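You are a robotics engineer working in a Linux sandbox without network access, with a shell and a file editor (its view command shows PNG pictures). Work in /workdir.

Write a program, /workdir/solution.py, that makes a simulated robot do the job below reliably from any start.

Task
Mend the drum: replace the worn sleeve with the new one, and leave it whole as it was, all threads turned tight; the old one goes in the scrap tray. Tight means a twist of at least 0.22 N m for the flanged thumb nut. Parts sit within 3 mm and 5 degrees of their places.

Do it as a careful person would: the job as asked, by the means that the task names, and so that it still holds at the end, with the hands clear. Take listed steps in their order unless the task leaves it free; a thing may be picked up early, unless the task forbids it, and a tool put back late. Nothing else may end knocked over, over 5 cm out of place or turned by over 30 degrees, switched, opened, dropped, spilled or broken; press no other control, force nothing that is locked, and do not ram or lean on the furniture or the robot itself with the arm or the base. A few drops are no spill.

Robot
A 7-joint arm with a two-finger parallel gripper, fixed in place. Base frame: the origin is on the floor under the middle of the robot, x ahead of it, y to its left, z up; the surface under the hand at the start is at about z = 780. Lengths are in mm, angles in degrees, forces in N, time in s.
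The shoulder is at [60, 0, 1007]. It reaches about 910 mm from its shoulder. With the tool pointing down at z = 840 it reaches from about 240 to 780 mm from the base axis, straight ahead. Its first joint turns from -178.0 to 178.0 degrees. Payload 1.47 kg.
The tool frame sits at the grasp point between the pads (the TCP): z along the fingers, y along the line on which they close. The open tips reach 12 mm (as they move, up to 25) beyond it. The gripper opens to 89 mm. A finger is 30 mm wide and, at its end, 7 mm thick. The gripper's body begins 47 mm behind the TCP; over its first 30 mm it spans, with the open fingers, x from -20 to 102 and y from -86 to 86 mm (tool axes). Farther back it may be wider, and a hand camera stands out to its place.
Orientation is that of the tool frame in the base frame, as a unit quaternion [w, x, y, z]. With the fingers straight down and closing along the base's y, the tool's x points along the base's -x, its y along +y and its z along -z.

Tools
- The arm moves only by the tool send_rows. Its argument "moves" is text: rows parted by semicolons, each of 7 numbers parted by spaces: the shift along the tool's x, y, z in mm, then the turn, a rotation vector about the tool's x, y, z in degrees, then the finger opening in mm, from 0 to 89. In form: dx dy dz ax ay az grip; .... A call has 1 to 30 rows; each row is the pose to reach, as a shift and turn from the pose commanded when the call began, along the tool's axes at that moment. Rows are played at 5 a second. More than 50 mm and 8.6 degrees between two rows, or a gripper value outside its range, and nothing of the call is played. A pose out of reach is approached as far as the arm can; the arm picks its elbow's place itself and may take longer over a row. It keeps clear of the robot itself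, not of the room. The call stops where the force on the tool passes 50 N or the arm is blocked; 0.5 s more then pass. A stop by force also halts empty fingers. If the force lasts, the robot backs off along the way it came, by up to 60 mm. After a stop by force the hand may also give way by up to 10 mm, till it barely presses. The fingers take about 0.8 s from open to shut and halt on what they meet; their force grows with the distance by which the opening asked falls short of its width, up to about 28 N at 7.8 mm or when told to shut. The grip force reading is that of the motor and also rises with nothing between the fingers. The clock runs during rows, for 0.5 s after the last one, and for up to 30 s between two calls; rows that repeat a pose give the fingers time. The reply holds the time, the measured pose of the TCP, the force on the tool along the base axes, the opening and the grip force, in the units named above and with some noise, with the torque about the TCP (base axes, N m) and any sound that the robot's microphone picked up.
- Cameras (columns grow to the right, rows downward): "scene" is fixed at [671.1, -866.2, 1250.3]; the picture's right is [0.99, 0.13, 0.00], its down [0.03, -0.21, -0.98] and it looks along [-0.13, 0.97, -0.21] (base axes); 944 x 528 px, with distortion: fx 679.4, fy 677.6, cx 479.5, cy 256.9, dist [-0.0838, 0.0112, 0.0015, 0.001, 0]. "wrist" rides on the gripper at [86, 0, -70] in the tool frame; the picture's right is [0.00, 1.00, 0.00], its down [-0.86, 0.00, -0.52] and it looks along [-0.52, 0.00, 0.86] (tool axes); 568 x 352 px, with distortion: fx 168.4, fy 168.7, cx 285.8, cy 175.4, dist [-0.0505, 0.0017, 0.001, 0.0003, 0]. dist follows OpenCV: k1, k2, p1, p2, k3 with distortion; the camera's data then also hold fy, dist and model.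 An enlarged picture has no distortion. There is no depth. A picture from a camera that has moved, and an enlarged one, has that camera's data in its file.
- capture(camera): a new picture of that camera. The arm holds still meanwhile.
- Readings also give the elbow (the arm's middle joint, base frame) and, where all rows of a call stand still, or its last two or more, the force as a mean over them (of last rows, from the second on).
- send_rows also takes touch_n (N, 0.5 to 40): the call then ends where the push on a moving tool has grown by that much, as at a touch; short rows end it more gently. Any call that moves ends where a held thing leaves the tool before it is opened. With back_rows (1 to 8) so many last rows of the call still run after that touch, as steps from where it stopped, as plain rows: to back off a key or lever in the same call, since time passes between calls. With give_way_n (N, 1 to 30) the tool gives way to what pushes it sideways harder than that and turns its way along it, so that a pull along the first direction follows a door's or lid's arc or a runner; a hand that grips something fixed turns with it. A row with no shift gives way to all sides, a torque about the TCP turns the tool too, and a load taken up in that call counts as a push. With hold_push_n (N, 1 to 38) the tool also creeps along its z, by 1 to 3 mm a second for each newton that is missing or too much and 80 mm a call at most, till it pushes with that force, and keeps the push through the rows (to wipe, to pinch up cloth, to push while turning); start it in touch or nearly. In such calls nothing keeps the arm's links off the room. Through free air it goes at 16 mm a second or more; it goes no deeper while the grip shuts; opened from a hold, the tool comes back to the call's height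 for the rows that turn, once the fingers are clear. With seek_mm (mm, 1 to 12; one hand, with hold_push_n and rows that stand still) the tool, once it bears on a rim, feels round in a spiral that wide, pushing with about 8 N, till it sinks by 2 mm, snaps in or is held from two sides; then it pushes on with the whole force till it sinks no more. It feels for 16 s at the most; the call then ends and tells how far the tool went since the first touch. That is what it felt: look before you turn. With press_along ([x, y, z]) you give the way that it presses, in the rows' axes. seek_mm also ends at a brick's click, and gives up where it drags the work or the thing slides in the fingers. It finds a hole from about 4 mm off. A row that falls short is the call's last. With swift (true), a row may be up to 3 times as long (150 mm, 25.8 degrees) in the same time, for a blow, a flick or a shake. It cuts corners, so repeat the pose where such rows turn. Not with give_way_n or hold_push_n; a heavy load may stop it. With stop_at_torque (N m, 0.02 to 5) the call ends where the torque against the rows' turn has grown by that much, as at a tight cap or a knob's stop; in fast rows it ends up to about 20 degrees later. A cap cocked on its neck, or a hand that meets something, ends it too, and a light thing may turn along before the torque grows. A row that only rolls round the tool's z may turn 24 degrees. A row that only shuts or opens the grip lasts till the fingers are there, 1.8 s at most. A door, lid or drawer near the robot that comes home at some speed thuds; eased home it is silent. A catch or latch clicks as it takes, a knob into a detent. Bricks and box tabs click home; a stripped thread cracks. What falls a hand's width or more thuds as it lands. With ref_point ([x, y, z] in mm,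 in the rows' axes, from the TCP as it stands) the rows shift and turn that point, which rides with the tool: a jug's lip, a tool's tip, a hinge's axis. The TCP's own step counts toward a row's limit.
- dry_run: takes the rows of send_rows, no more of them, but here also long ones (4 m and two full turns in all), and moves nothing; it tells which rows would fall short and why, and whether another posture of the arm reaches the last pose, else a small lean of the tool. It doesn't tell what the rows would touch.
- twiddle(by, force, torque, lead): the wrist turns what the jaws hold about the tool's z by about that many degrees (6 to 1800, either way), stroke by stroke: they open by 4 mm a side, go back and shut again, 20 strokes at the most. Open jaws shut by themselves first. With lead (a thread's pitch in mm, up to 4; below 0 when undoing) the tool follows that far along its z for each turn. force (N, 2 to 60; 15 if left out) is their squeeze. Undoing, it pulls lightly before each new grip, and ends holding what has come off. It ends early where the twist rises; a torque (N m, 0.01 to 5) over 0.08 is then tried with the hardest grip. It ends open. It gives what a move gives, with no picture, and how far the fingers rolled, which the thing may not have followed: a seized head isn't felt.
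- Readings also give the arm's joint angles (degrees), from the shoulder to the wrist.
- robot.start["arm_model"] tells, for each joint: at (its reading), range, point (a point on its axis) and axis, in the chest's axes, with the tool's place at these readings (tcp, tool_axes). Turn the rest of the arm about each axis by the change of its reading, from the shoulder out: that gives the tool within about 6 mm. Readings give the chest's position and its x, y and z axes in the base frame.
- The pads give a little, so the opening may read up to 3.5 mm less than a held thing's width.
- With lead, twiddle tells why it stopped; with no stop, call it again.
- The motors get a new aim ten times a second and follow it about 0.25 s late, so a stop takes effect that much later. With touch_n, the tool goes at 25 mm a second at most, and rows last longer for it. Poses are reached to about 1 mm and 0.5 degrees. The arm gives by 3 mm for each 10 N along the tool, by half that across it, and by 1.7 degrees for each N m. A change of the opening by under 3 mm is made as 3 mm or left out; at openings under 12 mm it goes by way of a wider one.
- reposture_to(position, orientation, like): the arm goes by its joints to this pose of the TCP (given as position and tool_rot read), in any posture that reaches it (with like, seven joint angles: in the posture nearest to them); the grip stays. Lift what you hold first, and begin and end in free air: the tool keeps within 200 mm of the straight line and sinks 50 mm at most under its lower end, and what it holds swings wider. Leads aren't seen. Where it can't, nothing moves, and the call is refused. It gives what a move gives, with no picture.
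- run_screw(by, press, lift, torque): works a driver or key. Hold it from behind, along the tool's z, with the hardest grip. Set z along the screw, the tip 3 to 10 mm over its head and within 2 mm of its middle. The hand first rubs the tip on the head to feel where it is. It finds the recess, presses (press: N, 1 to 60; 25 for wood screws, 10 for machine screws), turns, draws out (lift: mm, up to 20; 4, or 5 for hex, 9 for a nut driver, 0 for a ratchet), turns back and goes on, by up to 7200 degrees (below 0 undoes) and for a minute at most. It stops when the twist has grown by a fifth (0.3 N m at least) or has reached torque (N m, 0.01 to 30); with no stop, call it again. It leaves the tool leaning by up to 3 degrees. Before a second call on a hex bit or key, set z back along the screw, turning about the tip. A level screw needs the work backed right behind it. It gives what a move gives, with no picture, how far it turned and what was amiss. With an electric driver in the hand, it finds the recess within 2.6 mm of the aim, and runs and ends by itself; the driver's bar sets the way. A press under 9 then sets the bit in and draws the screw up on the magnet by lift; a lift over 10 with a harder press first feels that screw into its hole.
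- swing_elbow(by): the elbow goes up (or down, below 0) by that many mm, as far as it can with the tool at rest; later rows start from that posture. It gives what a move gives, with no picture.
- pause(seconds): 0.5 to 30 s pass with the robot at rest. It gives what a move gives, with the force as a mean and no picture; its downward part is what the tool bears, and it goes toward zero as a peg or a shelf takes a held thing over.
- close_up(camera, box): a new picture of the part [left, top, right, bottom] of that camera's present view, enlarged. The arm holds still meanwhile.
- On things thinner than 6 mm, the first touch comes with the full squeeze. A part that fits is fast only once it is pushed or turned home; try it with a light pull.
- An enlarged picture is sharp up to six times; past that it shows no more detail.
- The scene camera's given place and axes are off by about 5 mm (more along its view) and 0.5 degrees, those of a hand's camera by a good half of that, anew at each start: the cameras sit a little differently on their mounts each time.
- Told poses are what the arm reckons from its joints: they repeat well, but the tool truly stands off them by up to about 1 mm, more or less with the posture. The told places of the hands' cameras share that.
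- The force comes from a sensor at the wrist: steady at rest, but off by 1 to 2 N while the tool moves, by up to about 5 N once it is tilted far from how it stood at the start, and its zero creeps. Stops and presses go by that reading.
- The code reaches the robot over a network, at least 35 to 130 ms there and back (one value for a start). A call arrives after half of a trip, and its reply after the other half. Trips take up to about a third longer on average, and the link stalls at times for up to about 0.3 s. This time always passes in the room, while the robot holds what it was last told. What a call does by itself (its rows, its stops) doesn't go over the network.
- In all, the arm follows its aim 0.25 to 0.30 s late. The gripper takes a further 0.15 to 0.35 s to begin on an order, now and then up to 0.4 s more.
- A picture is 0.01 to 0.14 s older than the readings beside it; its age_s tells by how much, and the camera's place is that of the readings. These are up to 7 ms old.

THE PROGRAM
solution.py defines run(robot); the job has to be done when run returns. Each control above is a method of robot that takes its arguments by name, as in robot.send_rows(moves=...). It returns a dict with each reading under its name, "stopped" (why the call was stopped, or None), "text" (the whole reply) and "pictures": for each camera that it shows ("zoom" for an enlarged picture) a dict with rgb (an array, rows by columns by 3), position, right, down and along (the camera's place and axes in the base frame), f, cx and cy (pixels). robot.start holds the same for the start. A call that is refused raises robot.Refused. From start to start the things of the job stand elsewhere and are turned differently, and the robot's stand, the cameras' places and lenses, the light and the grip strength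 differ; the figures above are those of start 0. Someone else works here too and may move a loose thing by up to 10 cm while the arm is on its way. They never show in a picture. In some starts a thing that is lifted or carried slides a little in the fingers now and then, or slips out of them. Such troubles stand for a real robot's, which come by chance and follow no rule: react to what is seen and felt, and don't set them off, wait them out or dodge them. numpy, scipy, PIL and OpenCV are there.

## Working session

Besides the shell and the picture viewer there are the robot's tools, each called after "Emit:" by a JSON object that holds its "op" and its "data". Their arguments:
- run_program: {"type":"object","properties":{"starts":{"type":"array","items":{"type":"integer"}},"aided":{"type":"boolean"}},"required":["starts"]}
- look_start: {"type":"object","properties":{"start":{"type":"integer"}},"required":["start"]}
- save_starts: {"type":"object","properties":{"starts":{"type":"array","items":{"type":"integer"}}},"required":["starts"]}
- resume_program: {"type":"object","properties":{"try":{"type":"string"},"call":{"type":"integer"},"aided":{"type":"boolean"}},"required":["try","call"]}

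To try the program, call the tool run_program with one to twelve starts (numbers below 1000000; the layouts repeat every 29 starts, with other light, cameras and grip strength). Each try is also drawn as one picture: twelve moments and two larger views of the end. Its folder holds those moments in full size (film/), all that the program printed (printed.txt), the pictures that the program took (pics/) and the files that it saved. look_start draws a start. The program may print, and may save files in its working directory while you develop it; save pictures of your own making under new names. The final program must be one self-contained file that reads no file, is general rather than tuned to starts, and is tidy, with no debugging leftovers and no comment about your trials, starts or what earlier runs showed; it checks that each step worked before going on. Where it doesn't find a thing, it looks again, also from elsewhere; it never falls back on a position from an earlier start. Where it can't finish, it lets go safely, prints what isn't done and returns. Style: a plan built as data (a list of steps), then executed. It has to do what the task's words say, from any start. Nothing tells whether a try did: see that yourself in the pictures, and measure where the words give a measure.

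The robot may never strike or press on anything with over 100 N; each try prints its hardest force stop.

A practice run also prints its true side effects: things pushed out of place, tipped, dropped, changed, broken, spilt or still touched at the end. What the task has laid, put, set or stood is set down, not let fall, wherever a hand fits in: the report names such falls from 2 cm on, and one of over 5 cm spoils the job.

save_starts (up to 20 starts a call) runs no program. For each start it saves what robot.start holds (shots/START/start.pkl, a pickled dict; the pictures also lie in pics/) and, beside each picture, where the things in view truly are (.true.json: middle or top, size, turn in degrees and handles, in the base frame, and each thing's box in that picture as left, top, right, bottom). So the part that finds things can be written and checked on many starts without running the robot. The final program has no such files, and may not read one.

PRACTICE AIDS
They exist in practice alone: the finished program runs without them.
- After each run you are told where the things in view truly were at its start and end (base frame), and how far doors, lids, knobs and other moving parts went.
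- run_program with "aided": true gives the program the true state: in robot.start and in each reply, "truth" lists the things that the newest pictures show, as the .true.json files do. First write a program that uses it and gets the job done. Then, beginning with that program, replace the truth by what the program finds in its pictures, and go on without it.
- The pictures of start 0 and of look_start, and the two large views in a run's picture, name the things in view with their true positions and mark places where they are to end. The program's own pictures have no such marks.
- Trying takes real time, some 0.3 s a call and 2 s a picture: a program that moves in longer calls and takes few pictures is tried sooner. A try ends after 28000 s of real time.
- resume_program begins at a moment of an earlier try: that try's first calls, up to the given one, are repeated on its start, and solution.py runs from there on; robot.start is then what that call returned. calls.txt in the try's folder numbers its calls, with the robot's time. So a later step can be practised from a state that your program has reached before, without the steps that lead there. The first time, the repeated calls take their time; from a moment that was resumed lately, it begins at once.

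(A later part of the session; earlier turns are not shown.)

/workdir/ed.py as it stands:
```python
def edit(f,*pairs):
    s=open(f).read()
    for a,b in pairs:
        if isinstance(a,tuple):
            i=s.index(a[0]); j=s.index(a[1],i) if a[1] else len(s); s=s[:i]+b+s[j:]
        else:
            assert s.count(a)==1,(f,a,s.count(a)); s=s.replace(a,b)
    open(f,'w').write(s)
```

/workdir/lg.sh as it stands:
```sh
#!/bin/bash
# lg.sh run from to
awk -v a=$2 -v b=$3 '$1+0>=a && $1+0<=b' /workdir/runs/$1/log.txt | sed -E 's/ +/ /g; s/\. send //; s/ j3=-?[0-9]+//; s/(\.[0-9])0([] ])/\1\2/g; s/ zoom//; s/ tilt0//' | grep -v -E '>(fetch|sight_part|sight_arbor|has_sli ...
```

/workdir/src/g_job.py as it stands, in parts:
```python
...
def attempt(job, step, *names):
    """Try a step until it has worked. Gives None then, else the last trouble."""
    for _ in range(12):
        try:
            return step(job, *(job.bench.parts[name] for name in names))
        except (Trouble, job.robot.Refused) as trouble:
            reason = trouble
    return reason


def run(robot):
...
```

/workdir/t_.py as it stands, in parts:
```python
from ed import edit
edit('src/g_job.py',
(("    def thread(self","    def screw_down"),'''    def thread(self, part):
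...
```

```bash
cd /workdir && cat src/a_head.py src/c_arm.py src/z_dev.py; cat build.sh
```

```text
"""Replaces the worn sleeve of a sanding drum. Lengths are in mm, angles in degrees."""
import functools
import itertools
from dataclasses import dataclass, replace

import cv2
import numpy as np
from scipy import ndimage, optimize
from scipy.spatial.transform import Rotation

TABLE = 780.0
BLOCK_SIDE, BLOCK_TOP = 120.0, TABLE + 24
TRAY_SIDE, TRAY_FLOOR, TRAY_RIM = 130.0, TABLE + 4, TABLE + 35
SEAT, ARBOR_TIP = TABLE + 30, TABLE + 173
SHOULDER = TABLE + 144  # Where the arbor narrows to its thread.
PITCH, THREAD = 1.25, 7.4  # The nut rises by THREAD until it is free.
HOVER = ARBOR_TIP + 43
TIGHT = 0.22  # N m
CAMERA, WRIST = np.array([86.0, 0.0, -70.0]), np.array([-76.0, 0.0, -247.0])
GRIP = np.array([0.0, 0.0, 10.0])  # The point between the pads that lies on a held part's axis.
UP = np.array([0.0, 0.0, 1.0])
FLAT = np.array([1.0, 1.0, 0.0])

# Hue and its spread for the colours of the job.
HUES = {'yellow': (49, 13), 'blue': (217, 20), 'red': (9, 11), 'orange': (16, 11),
        'brass': (42, 13), 'green': (168, 42)}


def turn(vector):
    """Rotation matrix of a rotation vector."""
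    return Rotation.from_rotvec(vector, degrees=True).as_matrix()


def turn_vector(matrix):
    return Rotation.from_matrix(matrix).as_rotvec(degrees=True)


def lean(heading, tilt=0.0):
    """Tool orientation with the camera's side toward heading and the hand leaning that way."""
    angles = np.stack(np.broadcast_arrays(heading, tilt), -1)
    return Rotation.from_euler('ZY', angles, degrees=True).as_matrix() * [1, -1, -1]


TILTS = np.arange(-60, 43.1, 0.5)  # The leans at which the hand stays clear of the table.
LEANS = lean(0, TILTS)


def toward(heading):
    angle = np.radians(heading)
    return np.stack([np.cos(angle), np.sin(angle), 0 * angle], -1)


def bearing(vector):
    return np.degrees(np.arctan2(vector[..., 1], vector[..., 0]))


def wrap(angle):
    return (angle + 180) % 360 - 180


def at_height(point, z):
    return point * FLAT + z * UP


def length(vector):
    return np.linalg.norm(vector, axis=-1)


def unit(vector):
    return vector / length(vector)[..., None]


def grid(middle, reach, step, z):
    """Points of a level square round middle; y grows with the rows and x with the columns."""
    ticks = np.arange(-int(reach / step), int(reach / step) + 1) * step
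    x, y = np.meshgrid(middle[0] + ticks, middle[1] + ticks)
    return np.stack([x, y, np.full(x.shape, float(z))], -1)


def best_of(candidates, scores):
    index = np.unravel_index(np.argmax(scores), scores.shape)
    return candidates[index], scores[index]


def peaks(places, scores, least, count):
    """The best places that score more than least and lie well apart."""
    found = []
    while len(found) < count and scores.max() > least:
        found.append(best_of(places, scores)[0])
        scores = scores * (length(places - found[-1]) > 45)
    return found


class Trouble(Exception):
    """A step did not work out; it may be tried again."""
class Chain:
    """Kinematics of the arm with its elbow up, for batches of poses."""

    def __init__(self, start):
        model = start['arm_model']
        chest = np.array(start['chest position'])
        self.at = np.array(model['at'])
        self.points = np.array(model['point']) + chest
        self.axes = np.array(model['axis']) / length(np.array(model['axis']))[:, None]
        self.tcp = np.array(model['tcp']) + chest
        self.tool = Rotation.from_matrix(np.array(model['tool_axes']).T).as_matrix()
        self.shoulder = self.points[0]

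    def forward(self, joints):
        """Joint points, joint axes, TCP and tool axes."""
        turned = np.tile(np.eye(3), (len(joints), 1, 1))
        place = before = self.shoulder
        points, axes = [], []
        for point, axis, angle in zip(self.points, self.axes, (joints - self.at).T):
            place, before = place + turned @ (point - before), point
            points.append(place)
            axes.append(turned @ axis)
            turned = turned @ turn(angle[:, None] * axis)
        return np.stack(points, 1), np.stack(axes, 1), place + turned @ (self.tcp - before), turned @ self.tool

    def solve(self, place, axes):
        """Joint angles for the poses, and which of them are reached."""
        place, axes = np.reshape(place, (-1, 3)), np.reshape(axes, (-1, 3, 3))
        joints = np.tile([0.0, 20, 0, 80, 0, 70, 0], (len(place), 1))
        joints[:, 0] = bearing(place - 247 * axes[:, :, 2] - self.shoulder)
        joints[:, 6] = wrap(joints[:, 0] - bearing(axes[:, :, 0]))
        free = [0, 1, 3, 4, 5, 6]
        for _ in range(16):
            points, hinges, tcp, tool = self.forward(joints)
            error = np.hstack([(place - tcp) / 300, np.radians(turn_vector(axes @ tool.transpose(0, 2, 1)))])
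            effect = np.concatenate([np.cross(hinges, tcp[:, None] - points) / 300, hinges], 2)[:, free]
            step = np.linalg.solve(effect @ effect.transpose(0, 2, 1) + 1e-3 * np.eye(6), effect @ error[..., None])
            joints[:, free] += np.degrees(step / np.maximum(1, np.abs(step).max(1, keepdims=True) / 0.4))[..., 0]
        joints[:, 4:] = wrap(joints[:, 4:])
        return joints, length(error) < 3e-3

    def within_reach(self, places, axes):
        """The places of the TCP, drawn toward the shoulder as far as the arm's length asks for."""
        wrist = places + axes @ WRIST - self.shoulder
        farthest = np.sqrt(np.maximum(640 ** 2 - wrist[..., 2] ** 2, 0))
        return places - wrist * FLAT * np.maximum(1 - farthest / length(wrist * FLAT), 0)[..., None]


class Arm:
    """Moves the tool in base coordinates, keeps the latest readings and calls check after each move."""

    def __init__(self, robot, check):
        self.robot, self.check = robot, check
        self.chain = Chain(robot.start)
        self.opening = 89.0
        self.note(robot.start)
        self.accept()

    def note(self, reply):
        self.place = np.array(reply['position'], float)
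        self.axes = Rotation.from_quat(np.roll(reply['tool_rot'], -1)).as_matrix()
        self.force = np.array(reply.get('mean force') or reply['ft_force'], float)
        self.width = reply['gripper_width']
        self.joints = np.array(reply['joint angles'], float)
        self.stopped = reply.get('stopped') or next((key for key in reply if key.startswith('out of reach')), None)

    def accept(self):
        """Take the measured pose as the one that the next rows count from."""
        self.aim, self.aim_axes = self.place, self.axes

    def play(self, poses, **options):
        """Go through the poses, one row each. False if the call was stopped."""
        for first in range(0, len(poses), 21):
            batch = poses[first:first + 21]
            rows = [[*(place - self.aim) @ self.aim_axes, *turn_vector(self.aim_axes.T @ axes)] for place, axes in batch]
            if not self.send(rows, *batch[-1], **options):
                return False
        return True

    def send(self, rows, place, axes, **options):
        text = '; '.join(' '.join(f'{value:.2f}' for value in [*row, self.opening]) for row in rows)
        self.note(self.robot.send_rows(moves=text, **options))
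        self.aim, self.aim_axes = place, axes
        arrived = not self.stopped
        if not arrived:
            self.accept()
        self.check()
        return arrived

    def follow(self, corners, step=45.0, rest=0, **options):
        """Go through the poses along straight lines, and stand still for some rows at the end."""
        poses = []
        for (here, axes), (there, goal) in itertools.pairwise([(self.aim, self.aim_axes), *corners]):
            swing = turn_vector(axes.T @ goal)
            count = int(max(length(there - here) / step, length(swing) / 8.2)) + 1
            poses += [(here + (there - here) * k / count, axes @ turn(swing * k / count)) for k in range(1, count + 1)]
        return self.play(poses + poses[-1:] * rest, **options)

    def move(self, place, axes=None, **options):
        return self.follow([(place, self.aim_axes if axes is None else axes)], **options)

    def settle(self, place, axes, slack=0.5):
        """Go to the pose through free air, and correct what the readings show to be left."""
        self.move(place, axes, rest=2)
        for _ in range(3):
            if length(place - self.place) < slack and length(turn_vector(axes.T @ self.axes)) < 0.6 * slack:
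                break
            self.accept()
            self.move(place, axes, rest=2)

    def go_level(self, z, step=5.0, **options):
        """Move the TCP straight up or down."""
        return self.move(at_height(self.aim, z), step=step, **options)

    def feel(self):
        """The force on the tool at rest."""
        self.move(self.aim, rest=2)
        return self.force

    def ease(self, unloaded):
        """Give way sideways until what is held no longer presses on the arbor."""
        for _ in range(4):
            push = (self.feel() - unloaded) * FLAT
            if length(push) < 2:
                break
            self.move(self.aim + push * min(0.15, 1.5 / length(push)))

    def roll(self, by, advance=0.0, step=23.5, **options):
        """Turn clockwise about the tool's z while going along it."""
        count = int(abs(by) / step) + 1
        rows = [[0, 0, advance * k / count, 0, 0, by * k / count] for k in range(1, count + 1)]
        return self.send(rows, self.aim + advance * self.aim_axes[:, 2], self.aim_axes @ turn(by * UP), **options)

    def twist(self, torque):
        """Turn what lies between the fingers clockwise with the hardest grip. True if it stood that torque."""
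        self.note(self.robot.twiddle(by=120, torque=torque, lead=PITCH))
        self.accept()
        return 'rose to the torque' in str(self.stopped)

    def set_opening(self, opening):
        self.opening = opening
        self.move(self.aim)

    def joint_way(self, place, axes):
        """The largest turn that a joint has to make for the pose."""
        return np.abs(self.chain.solve(place, axes)[0][0] - self.joints).max()

    def repose(self, place, axes):
        """Go to the pose by the joints, ending with the elbow up. False if the robot refuses."""
        like = self.chain.solve(place, axes)[0][0]
        try:
            self.note(self.robot.reposture_to(position=place.tolist(), like=like.tolist(),
                                              orientation=np.roll(Rotation.from_matrix(axes).as_quat(), 1).tolist()))
        except self.robot.Refused:
            return False
        self.accept()
        self.check()
        return True


class Eye:
    """The wrist camera."""

    def __init__(self, arm):
        picture = arm.robot.start['pictures']['wrist']
        first = View(picture)
        self.arm, self.lens, self.distortion = arm, first.lens, np.array(picture['dist'], float)
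        self.size = np.array(first.rgb.shape[1::-1])
        self.place, self.axes = (first.place - arm.place) @ arm.axes, arm.axes.T @ first.axes
        self.mount = np.zeros(6)

    def look(self, target=None, reach=0.0, load=()):
        """The whole view, or an enlarged one of what lies within reach of the target."""
        if target is None:
            picture = self.arm.robot.capture(camera='wrist')['pictures']['wrist']
        else:
            middle = ((target - self.arm.place) @ self.arm.axes - self.place) @ self.axes
            ways = np.array([way for way in itertools.product((-1, 0, 1), repeat=3) if any(way)])
            ball = middle + reach * ways / length(ways)[:, None]
            rays = np.clip(ball / np.maximum(ball[:, 2:], 1), [-2, -1.3, 1], [2, 1.3, 1])
            pixels = cv2.projectPoints(rays, np.zeros(3), np.zeros(3), self.lens, self.distortion)[0][:, 0]
            box = [*np.clip(pixels.min(0), 0, self.size - 41), *np.clip(pixels.max(0), 40, self.size - 1)]
            picture = self.arm.robot.close_up(camera='wrist', box=[int(value) for value in box])['pictures']['zoom']
        view = View(picture).remount(self.mount)
        view.sight = open_sight(view, self.arm, load)
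        return view

    def calibrate(self, views, part, guess):
        """Find how the camera sits on its mount from views of one upright part; gives that part's foot."""
        mark = 0.7 * part.height * UP
        for reach in (16, 6, 4):
            marks = [view.project(locate(view, part, guess, reach)[0] + mark) for view in views]

            def misses(unknown):
                foot = np.append(unknown[6:], guess[2])
                off = [(view.remount(unknown[:6]).project(foot + mark) - pixel) * length(foot - view.place) / view.lens[0, 0]
                       for view, pixel in zip(views, marks)]
                return np.concatenate([*off, unknown[:3] / 12, unknown[3:6]])

            fit = optimize.least_squares(misses, [*self.mount, *guess[:2]], loss='soft_l1', f_scale=0.4)
            self.mount, guess = fit.x[:6], np.append(fit.x[6:], guess[2])
            spread = np.abs(misses(fit.x)[:-6]).max()
        if spread > 2:
            self.mount = np.zeros(6)
            raise Trouble('the views of the drum do not agree')
        return guess


import pickle, traceback, functools, time
_run = run
_L = dict(f=None, depth=0, clock=0, shots=[], job=None, truth=[], calls=0, stack=[])
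def _fmt(x):
    if isinstance(x, Part): return x.name
    if isinstance(x, Grasp): return 'G(%s %s room%.0f c%.0f)' % (_fmt(x.foot) + _fmt(x.hold), _fmt(x.axes), x.room, x.cost)
    if isinstance(x, Hold): return 'H%s%.1f/%.1f/%.1f' % ('F' * int(x.by_faces), x.tilt, *(lean(0, x.tilt) @ (GRIP - x.foot))[::-2])
    if isinstance(x, np.ndarray):
        if x.shape == (3, 3): return 'h%.0f/t%.0f' % (bearing(x[:, 0]), np.degrees(np.arcsin(-x[2, 0])))
        return '[' + ' '.join('%.1f' % v if abs(x).max() > 1.01 else '%.2f' % v for v in x) + ']' if x.ndim == 1 and len(x) < 9 else '..'
    if isinstance(x, (float, np.floating)): return '%.2f' % x
    if isinstance(x, (tuple, list)): return '(' + ' '.join(map(_fmt, x)) + ')' if len(x) < 7 else '..'
    if x is None or isinstance(x, (str, int, bool, np.bool_, np.integer)): return str(x)
    return '.'
def _log(*a):
    print('%6.1f #%d %s%s' % (_L['clock'], _L['calls'], ' ' * _L['depth'], ' '.join(map(_fmt, a))), file=_L['f'], flush=True)
def _wrap(fn, enter=True):
    @functools.wraps(fn)
    def w(*a, **k):
        if enter: _log('>' + fn.__name__, *a[1:])
        _L['depth'] += 1; _L['stack'].append(fn.__name__)
        try: r = fn(*a, **k)
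        except Trouble as e:
            if not getattr(e, 'told', 0): e.told = 1; _log('TROUBLE', str(e)); _L['troubles'].append('%d %s' % (_L['clock'], str(e)[:70]))
            raise
        finally: _L['depth'] -= 1; _L['stack'].pop()
        if fn.__name__ == 'note_hold': _log(a[0].hold)
        if r is not None or not enter: _log('<' + fn.__name__, *[x for x in a if isinstance(x, Part)], r)
        return r
    return w
def _save(d):
    if 'pic' in d: d['pic'] = dict(d['pic'], rgb=cv2.imencode('.jpg', d['pic']['rgb'], [1, 96, cv2.IMWRITE_JPEG_SAMPLING_FACTOR, cv2.IMWRITE_JPEG_SAMPLING_FACTOR_444])[1])
    pickle.dump(d, _L['pk']); _L['pk'].flush()
class _Robot:
    def __init__(s, r): s._r = r; s.start = r.start; s.Refused = r.Refused
    def __getattr__(s, n):
        def call(**k):
            if _L['clock'] > _LIMIT: raise SystemError('time limit')
            r = getattr(s._r, n)(**k); _L['calls'] += 1
            _L['clock'] = r.get('clock', _L['clock'])
            if 'position' in r:
                _log('.', n[:4], len(k.get('moves', '').split(';')), *['%s=%s' % (a[:5], b) for a, b in k.items() if a in ('touch_n', 'stop_at_torque')], np.array(r['position']), 'F', np.array(r.get('mean force') or r['ft_force']) + 0., 'T%.2f w%.1f' % (r['wrist_torque'][2], r['gripper_width']), 'j3=%d' % r['joint angles'][2], (r['stopped'] or ''.join('        SHORT ' + str(v) for a, v in r.items() if 'reach' in a)).replace('the force on the tool changed by as much as was asked', 'touch').split(';')[0][8:], *[str(v) for a, v in r.items() if 'sound' in a or 'heard' in a])
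            if n == 'twiddle': _log(r['text'].split(']]')[-1][:300].replace('\n', '; '))
            for cam, p in r.get('pictures', {}).items():
                j = _L['job']; a = j.arm
                T = [t for t in r.get('truth', []) if 'centre' in t]
                _L['shots'].append(_save(dict(tag='/'.join(_L['stack']), pic=p, truth=r.get('truth'), place=a.place, axes=a.axes, width=a.width, mount=j.eye.mount, held=j.held and j.held.name, clock=_L['clock'])))
                T = [t for t in T if t['name'].split()[-1] in ('sleeve', 'ring', 'nut', 'block')]
                if _L['stack'][-1:] in (['has_slid'], ['sight_part']): T = sorted(T, key=lambda t: length((np.array(t['centre']) - a.place) * [1, 1, .5]))[:1]
                else: T = [t for t in T if t['name'] == 'arbor block']
                _log('PIC', len(_L['shots']) - 1, cam, *['%s %s tilt%s hand%s' % (t['name'], t['centre'], t['tilt'], _fmt((np.array(t['centre']) - a.place) @ a.axes)) for t in T])
            return r
        return call
for _n, _f in list(vars(Job).items()):
    if callable(_f) and _n not in ('__init__', 'swing', 'load', 'check_grip', 'rise', 'travel', 'close_on', 'descend', 'stroke', 'wind_back', 'turns_from_seat', 'likely_places'): setattr(Job, _n, _wrap(_f))
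PLAN = [(getattr(Job, s[0].__name__), *s[1:]) for s in PLAN]
slid_to, find_pose, has_colour = _wrap(slid_to, False), _wrap(find_pose, False), _wrap(has_colour, False)
locate, find_square, Eye.calibrate = _wrap(locate, False), _wrap(find_square, False), _wrap(Eye.calibrate, False)
_sightings = sightings
def sightings(*a):
    r = list(_sightings(*a)); _log('sightings', *r); return r
Arm.twist = _wrap(Arm.twist)
_init = Job.__init__
def _init2(s, r): _init(s, r); _L['job'] = s
Job.__init__ = _init2
_LIMIT = 2200
def run(robot):
    import resource
    _L.update(f=open('log.txt', 'w'), pk=open('shots.pkl', 'wb'), shots=[], troubles=[], clock=0, calls=0)
    _save(dict(start=robot.start))
    try: _run(_Robot(robot))
    except Exception: print(traceback.format_exc()[-500:]); _log(traceback.format_exc())
    j = _L['job']; _log('mount', j.eye.mount, 'cpu', time.process_time(), 'MB', resource.getrusage(0).ru_maxrss // 1024)
    if _L['troubles']: print(len(_L['troubles']), _L['troubles'][:4])
    _save(dict(relief=j.bench.relief and j.bench.relief.__dict__, mount=j.eye.mount))
#!/bin/bash
cd /workdir
python3 - "$1" <<'P'
import glob,sys
s='\n\n'.join(open(f).read().rstrip('\n')+'\n' for f in sorted(glob.glob('src/[a-y]*.py')))
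if sys.argv[1]!='final': s+=open('src/z_dev.py').read()
if sys.argv[1] not in ('final','dev'): s+=open(sys.argv[1]).read()
open('solution.py','w').write(s)
P
python3 -c "import solution" && wc -l solution.py; python3 -m pyflakes solution.py 2>/dev/null | head
```

```bash
cd /workdir && cat lh.sh; ls runs | tail -12; ls runs/024* | head -30
```

```text
#!/bin/bash
# high-level log only
./lg.sh $1 $2 $3 ${4:-150} | grep -E -v "^ *[0-9.]+ #[0-9]+ [0-9]+ (touch=[0-9]+ |stop_=[0-9.]+ )?\[[^a-z]*w[0-9.]+ $" | grep -v -E "has_colour.*True|>let_go|>search|<has_slid False|>pick_up|>set_down|<inspect .* False|\. repo"
023_start108
023_start109
023_start110
023_start111
024_start116
024_start117
024_start118
024_start120
024_start121
024_start122
024_start123
024_start124
runs/024_start116:
calls.txt
film
film.png
log.txt
pics
printed.txt
shots.pkl
solution.py

runs/024_start117:
calls.txt
film
film.png
log.txt
pics
printed.txt
shots.pkl
solution.py

runs/024_start118:
calls.txt
film
film.png
log.txt
pics
printed.txt
shots.pkl
solution.py
```

```bash
cd /workdir && python3 - <<'P'
from ed import edit
edit('src/g_job.py', ('''        except (Trouble, job.robot.Refused) as trouble:
            reason = trouble
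    return reason
''','''        except (Trouble, job.robot.Refused) as trouble:
            print(f'Setback: {trouble}.')
            reason = trouble
    return reason
'''))
P
./build.sh final; ./lh.sh 024_start116 700 910 170 | head -120
```

```text
1584 solution.py
 702.2 #370 PIC 67 yellow sleeve [683.0, 138.0, 982.0] tilt90 hand[-5.7 0.6 22.6]
 702.2 #370 <slid_to yellow sleeve None
 713.2 #373 13 touch=3 [682.3 137.1 827.3] F [0.3 0.4 0.5] T0.03 w48.5 in row 10: touch
 717.0 #376 PIC 68 yellow sleeve [682.0, 138.0, 804.0] tilt90 hand[-52.2 0.7 194.7]
 717.0 #376 <locate yellow sleeve ([675.6 152.3 804.7] 0.83)
 717.0 #376 TROUBLE the yellow sleeve has to be gripped anew
 717.0 #376 >fit yellow sleeve
 717.0 #376 >hover G([675.6 152.3 804.7]H43.0/27.5/-0.0 h99/t-47 room55 c58) yellow sleeve
 728.0 #381 PIC 69 yellow sleeve [682.0, 138.0, 804.0] tilt90 hand[-47.1 0.2 71.2]
 728.0 #381 <locate yellow sleeve ([675.9 152.1 804.7] 0.97)
 738.6 #388 H42.6/28.6/-0.1
 741.0 #389 >thread yellow sleeve
 741.0 #389 >go_to_arbor yellow sleeve 898.0 135.00
 741.0 #389 >hover G([595.9 296.8 898.0]H42.6/28.6/-0.1 h-51/t43 room50 c12) drum
 747.9 #392 <locate upper ring ([595.5 298.2 886.0] 0.74)
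 747.9 #393 PIC 71 yellow sleeve [596.0, 297.0, 982.0] tilt14 hand[9.3 -1.0 20.5]
 747.9 #393 <slid_to yellow sleeve None
 753.2 #397 >slip_on yellow sleeve 898.0 35.98
 753.2 #397 >pass_edge 980.98 2.70
 754.7 #398 6 touch=5 [600.4 293.0 992.1] F [0.1 0.5 0.4] T0.07 w52.1 in row 5: touch
 756.7 #399 9 touch=6 [600.9 291.2 992.0] F [0.1 0.4 0.4] T0.06 w52.1 in row 7: touch
 758.9 #400 10 touch=6 [597.6 295.1 991.7] F [0.4 0.4 0.2] T0.07 w52.1 in row 8: touch
 761.0 #401 10 touch=6 [603.7 292.7 992.4] F [0.1 0.5 0.4] T0.04 w52.1 in row 8: touch
 763.8 #402 <pass_edge True
 765.0 #403 >pass_edge 951.98 1.50
 766.9 #404 12 touch=5 [598.0 291.9 970.7] F [3.1 -0.3 -1.5] T0.04 w53.3 in row 7: touch
 769.4 #405 13 touch=6 [598.4 291.5 966.0] F [3.9 0.1 0.1] T0.05 w53.3 in row 9: touch
 770.6 #406 11 touch=6 [598.5 291.5 966.0] F [1.4 0.2 0.0] T0.04 w53.3 in row 3: touch
 772.5 #407 11 touch=6 [598.3 291.7 966.7] F [1.1 -0.1 -1.3] T0.06 w53.3 in row 7: touch
 774.4 #408 11 touch=6 [598.0 292.2 968.2] F [2.9 -0.5 -1.2] T0.05 w53.3 in row 7: touch
 775.6 #409 12 touch=6 [598.0 292.2 968.6] F [1.3 0.3 -0.2] T0.07 w53.3 in row 3: touch
 777.8 #410 12 touch=6 [598.2 290.8 966.4] F [4.9 2.6 -2.3] T0.04 w53.3 in row 7: touch
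 779.8 #411 11 touch=6 [598.5 291.2 965.7] F [4.6 2.5 -1.6] T0.04 w53.3 in row 7: touch
 781.3 #412 11 touch=6 [598.4 291.3 965.8] F [1.3 0.6 -0.4] T0.04 w53.3 in row 4: touch
 782.9 #413 10 touch=6 [599.0 292.0 967.3] F [-0.1 0.1 -1.0] T0.06 w53.3 in row 5: touch
 784.3 #414 12 touch=6 [598.3 291.9 968.0] F [0.7 0.2 -0.1] T0.04 w52.8 in row 4: touch
 786.1 #415 12 touch=6 [598.3 292.4 968.7] F [-0.1 -2.7 -0.2] T0.06 w52.8 in row 6: touch
 787.5 #416 13 touch=6 [597.9 292.0 968.8] F [3.1 -0.1 -0.4] T0.06 w52.8 in row 4: touch
 787.5 #416 <pass_edge False
 787.5 #416 <slip_on yellow sleeve False
 797.5 #425 >go_to_arbor yellow sleeve 898.0 135.00
 797.5 #425 >hover G([595.5 298.2 898.0]H42.6/28.6/-0.1 h-51/t43 room50 c12) drum
 800.2 #428 <locate upper ring ([595.0 298.1 886.0] 0.74)
 800.2 #429 PIC 73 yellow sleeve [594.0, 300.0, 982.0] tilt12 hand[9.2 -1.1 20.5]
 800.2 #429 <slid_to yellow sleeve None
 804.3 #432 >slip_on yellow sleeve 898.0 35.98
 804.3 #432 >pass_edge 980.98 2.70
 805.8 #433 6 touch=5 [599.6 292.7 991.2] F [-0.2 -0.1 -0.2] T0.07 w52.3 in row 4: touch
 807.8 #434 9 touch=6 [600.3 290.3 991.6] F [-0.4 0.1 -0.5] T0.07 w52.3 in row 7: touch
 810.0 #435 10 touch=6 [597.8 295.6 992.0] F [-0.2 0.3 0.1] T0.04 w52.3 in row 8: touch
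 812.1 #436 10 touch=6 [601.6 292.8 992.6] F [0.3 0.7 0.9] T0.06 w52.3 in row 8: touch
 814.7 #437 <pass_edge True
 815.9 #438 >pass_edge 951.98 1.50
 818.0 #439 12 touch=5 [598.2 291.6 967.6] F [3.6 0.4 -1.8] T0.05 w52.3 in row 8: touch
 820.0 #440 11 touch=6 [598.3 291.0 967.2] F [4.1 0.6 -1.1] T0.04 w52.3 in row 7: touch
 821.4 #441 12 touch=6 [598.4 291.1 967.1] F [1.9 1.1 0.0] T0.05 w52.3 in row 4: touch
 823.5 #442 11 touch=6 [598.5 291.5 966.8] F [0.8 0.3 0.5] T0.04 w52.3 in row 8: touch
 824.5 #443 11 touch=6 [598.4 291.7 966.5] F [0.9 0.8 0.3] T0.05 w52.3 in row 2: touch
 826.5 #444 11 touch=6 [598.5 292.2 966.7] F [3.2 -0.3 -0.1] T0.04 w52.3 in row 7: touch
 827.6 #445 11 touch=6 [598.4 292.2 966.9] F [1.7 0.9 0.0] T0.04 w52.3 in row 3: touch
 829.7 #446 11 touch=6 [598.6 290.2 966.0] F [0.6 0.6 0.5] T0.07 w52.3 in row 8: touch
 831.4 #447 13 touch=6 [598.2 291.1 966.6] F [1.0 0.4 -0.2] T0.05 w52.3 in row 5: touch
 833.1 #448 11 touch=6 [599.0 292.3 966.8] F [-0.2 0.1 0.2] T0.04 w52.1 in row 6: touch
 834.5 #449 12 touch=6 [598.3 291.8 966.9] F [1.0 0.5 -0.8] T0.07 w52.1 in row 4: touch
 836.5 #450 12 touch=6 [598.3 292.5 968.1] F [0.9 -1.9 -1.0] T0.05 w52.1 in row 7: touch
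 837.8 #451 13 touch=6 [598.4 292.3 969.5] F [1.3 0.2 0.3] T0.07 w52.1 in row 4: touch
 837.8 #451 <pass_edge False
 837.8 #451 <slip_on yellow sleeve False
 840.8 #453 >go_to_arbor yellow sleeve 898.0 135.00
 840.8 #453 >hover G([595.0 298.1 898.0]H42.6/28.6/-0.1 h-46/t43 room54 c12) drum
 843.7 #456 <locate upper ring ([594.8 297.7 886.0] 0.77)
 843.7 #457 PIC 75 yellow sleeve [595.0, 299.0, 979.0] tilt9 hand[10.4 -0.9 22.3]
 843.7 #457 <slid_to yellow sleeve None
 849.0 #461 >slip_on yellow sleeve 898.0 35.98
 849.0 #461 >pass_edge 980.98 2.70
 850.9 #462 <pass_edge True
 852.1 #463 >pass_edge 951.98 1.50
 854.3 #464 12 touch=5 [600.2 292.6 967.8] F [-0.5 -0.1 -0.1] T0.07 w50.9 in row 8: touch
 856.3 #465 11 touch=6 [600.2 291.9 967.4] F [-0.6 0.0 -0.2] T0.07 w50.9 in row 7: touch
 858.2 #466 11 touch=6 [600.0 292.4 967.8] F [0.6 -1.6 -0.2] T0.06 w50.9 in row 7: touch
 860.1 #467 11 touch=6 [600.7 293.3 968.1] F [0.5 -1.8 -0.1] T0.08 w50.9 in row 6: touch
 861.2 #468 12 touch=6 [600.5 293.3 968.6] F [0.8 -0.2 0.6] T0.05 w50.9 in row 3: touch
 863.3 #469 12 touch=6 [600.6 293.2 968.0] F [0.7 -0.1 0.0] T0.06 w50.4 in row 7: touch
 865.4 #470 12 touch=6 [599.4 291.6 966.6] F [1.2 0.3 0.2] T0.08 w50.4 in row 8: touch
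 867.3 #471 11 touch=6 [599.8 291.1 966.4] F [-0.7 0.2 -0.2] T0.08 w50.4 in row 7: touch
 869.4 #472 12 touch=6 [600.1 292.8 968.1] F [3.3 -0.1 0.1] T0.06 w50.4 in row 7: touch
 871.0 #473 12 touch=6 [600.9 293.1 968.1] F [0.7 -1.8 -0.2] T0.07 w50.4 in row 5: touch
 872.4 #474 13 touch=6 [600.4 292.7 968.5] F [1.0 -0.2 0.1] T0.05 w50.4 in row 4: touch
 873.8 #475 12 touch=6 [600.5 293.1 969.1] F [-0.3 -2.1 -0.4] T0.05 w50.4 in row 4: touch
 876.2 #476 13 touch=6 [599.6 291.7 966.6] F [1.0 -1.6 0.1] T0.08 w50.4 in row 9: touch
 876.2 #476 <pass_edge False
 876.2 #476 <slip_on yellow sleeve False
 886.1 #485 >grip_anew yellow sleeve
 886.1 #485 >hover G([650.6 101.8 780.0]H42.6/28.6/-0.1 h-70/t42 room49 c-30) table
 890.0 #488 PIC 76 yellow sleeve [650.0, 105.0, 980.0] tilt9 hand[9.5 -0.5 22.4]
 890.0 #488 <slid_to yellow sleeve None
 900.6 #491 13 touch=3 [652.1 97.2 822.8] F [0.6 0.6 0.3] T0.06 w50.4 in row 6: touch
 904.2 #494 PIC 77 yellow sleeve [651.0, 104.0, 796.0] hand[134.7 -2.4 157.3]
 904.2 #494 <locate yellow sleeve ([650.7 105.1 780.0] 0.86)
 904.2 #494 TROUBLE the yellow sleeve has to be gripped anew
 904.2 #494 >fit yellow sleeve
 904.2 #494 >hover G([650.7 105.1 780.0]H40.0/28.0/0.0 h-65/t40 room50 c12) yellow sleeve
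```

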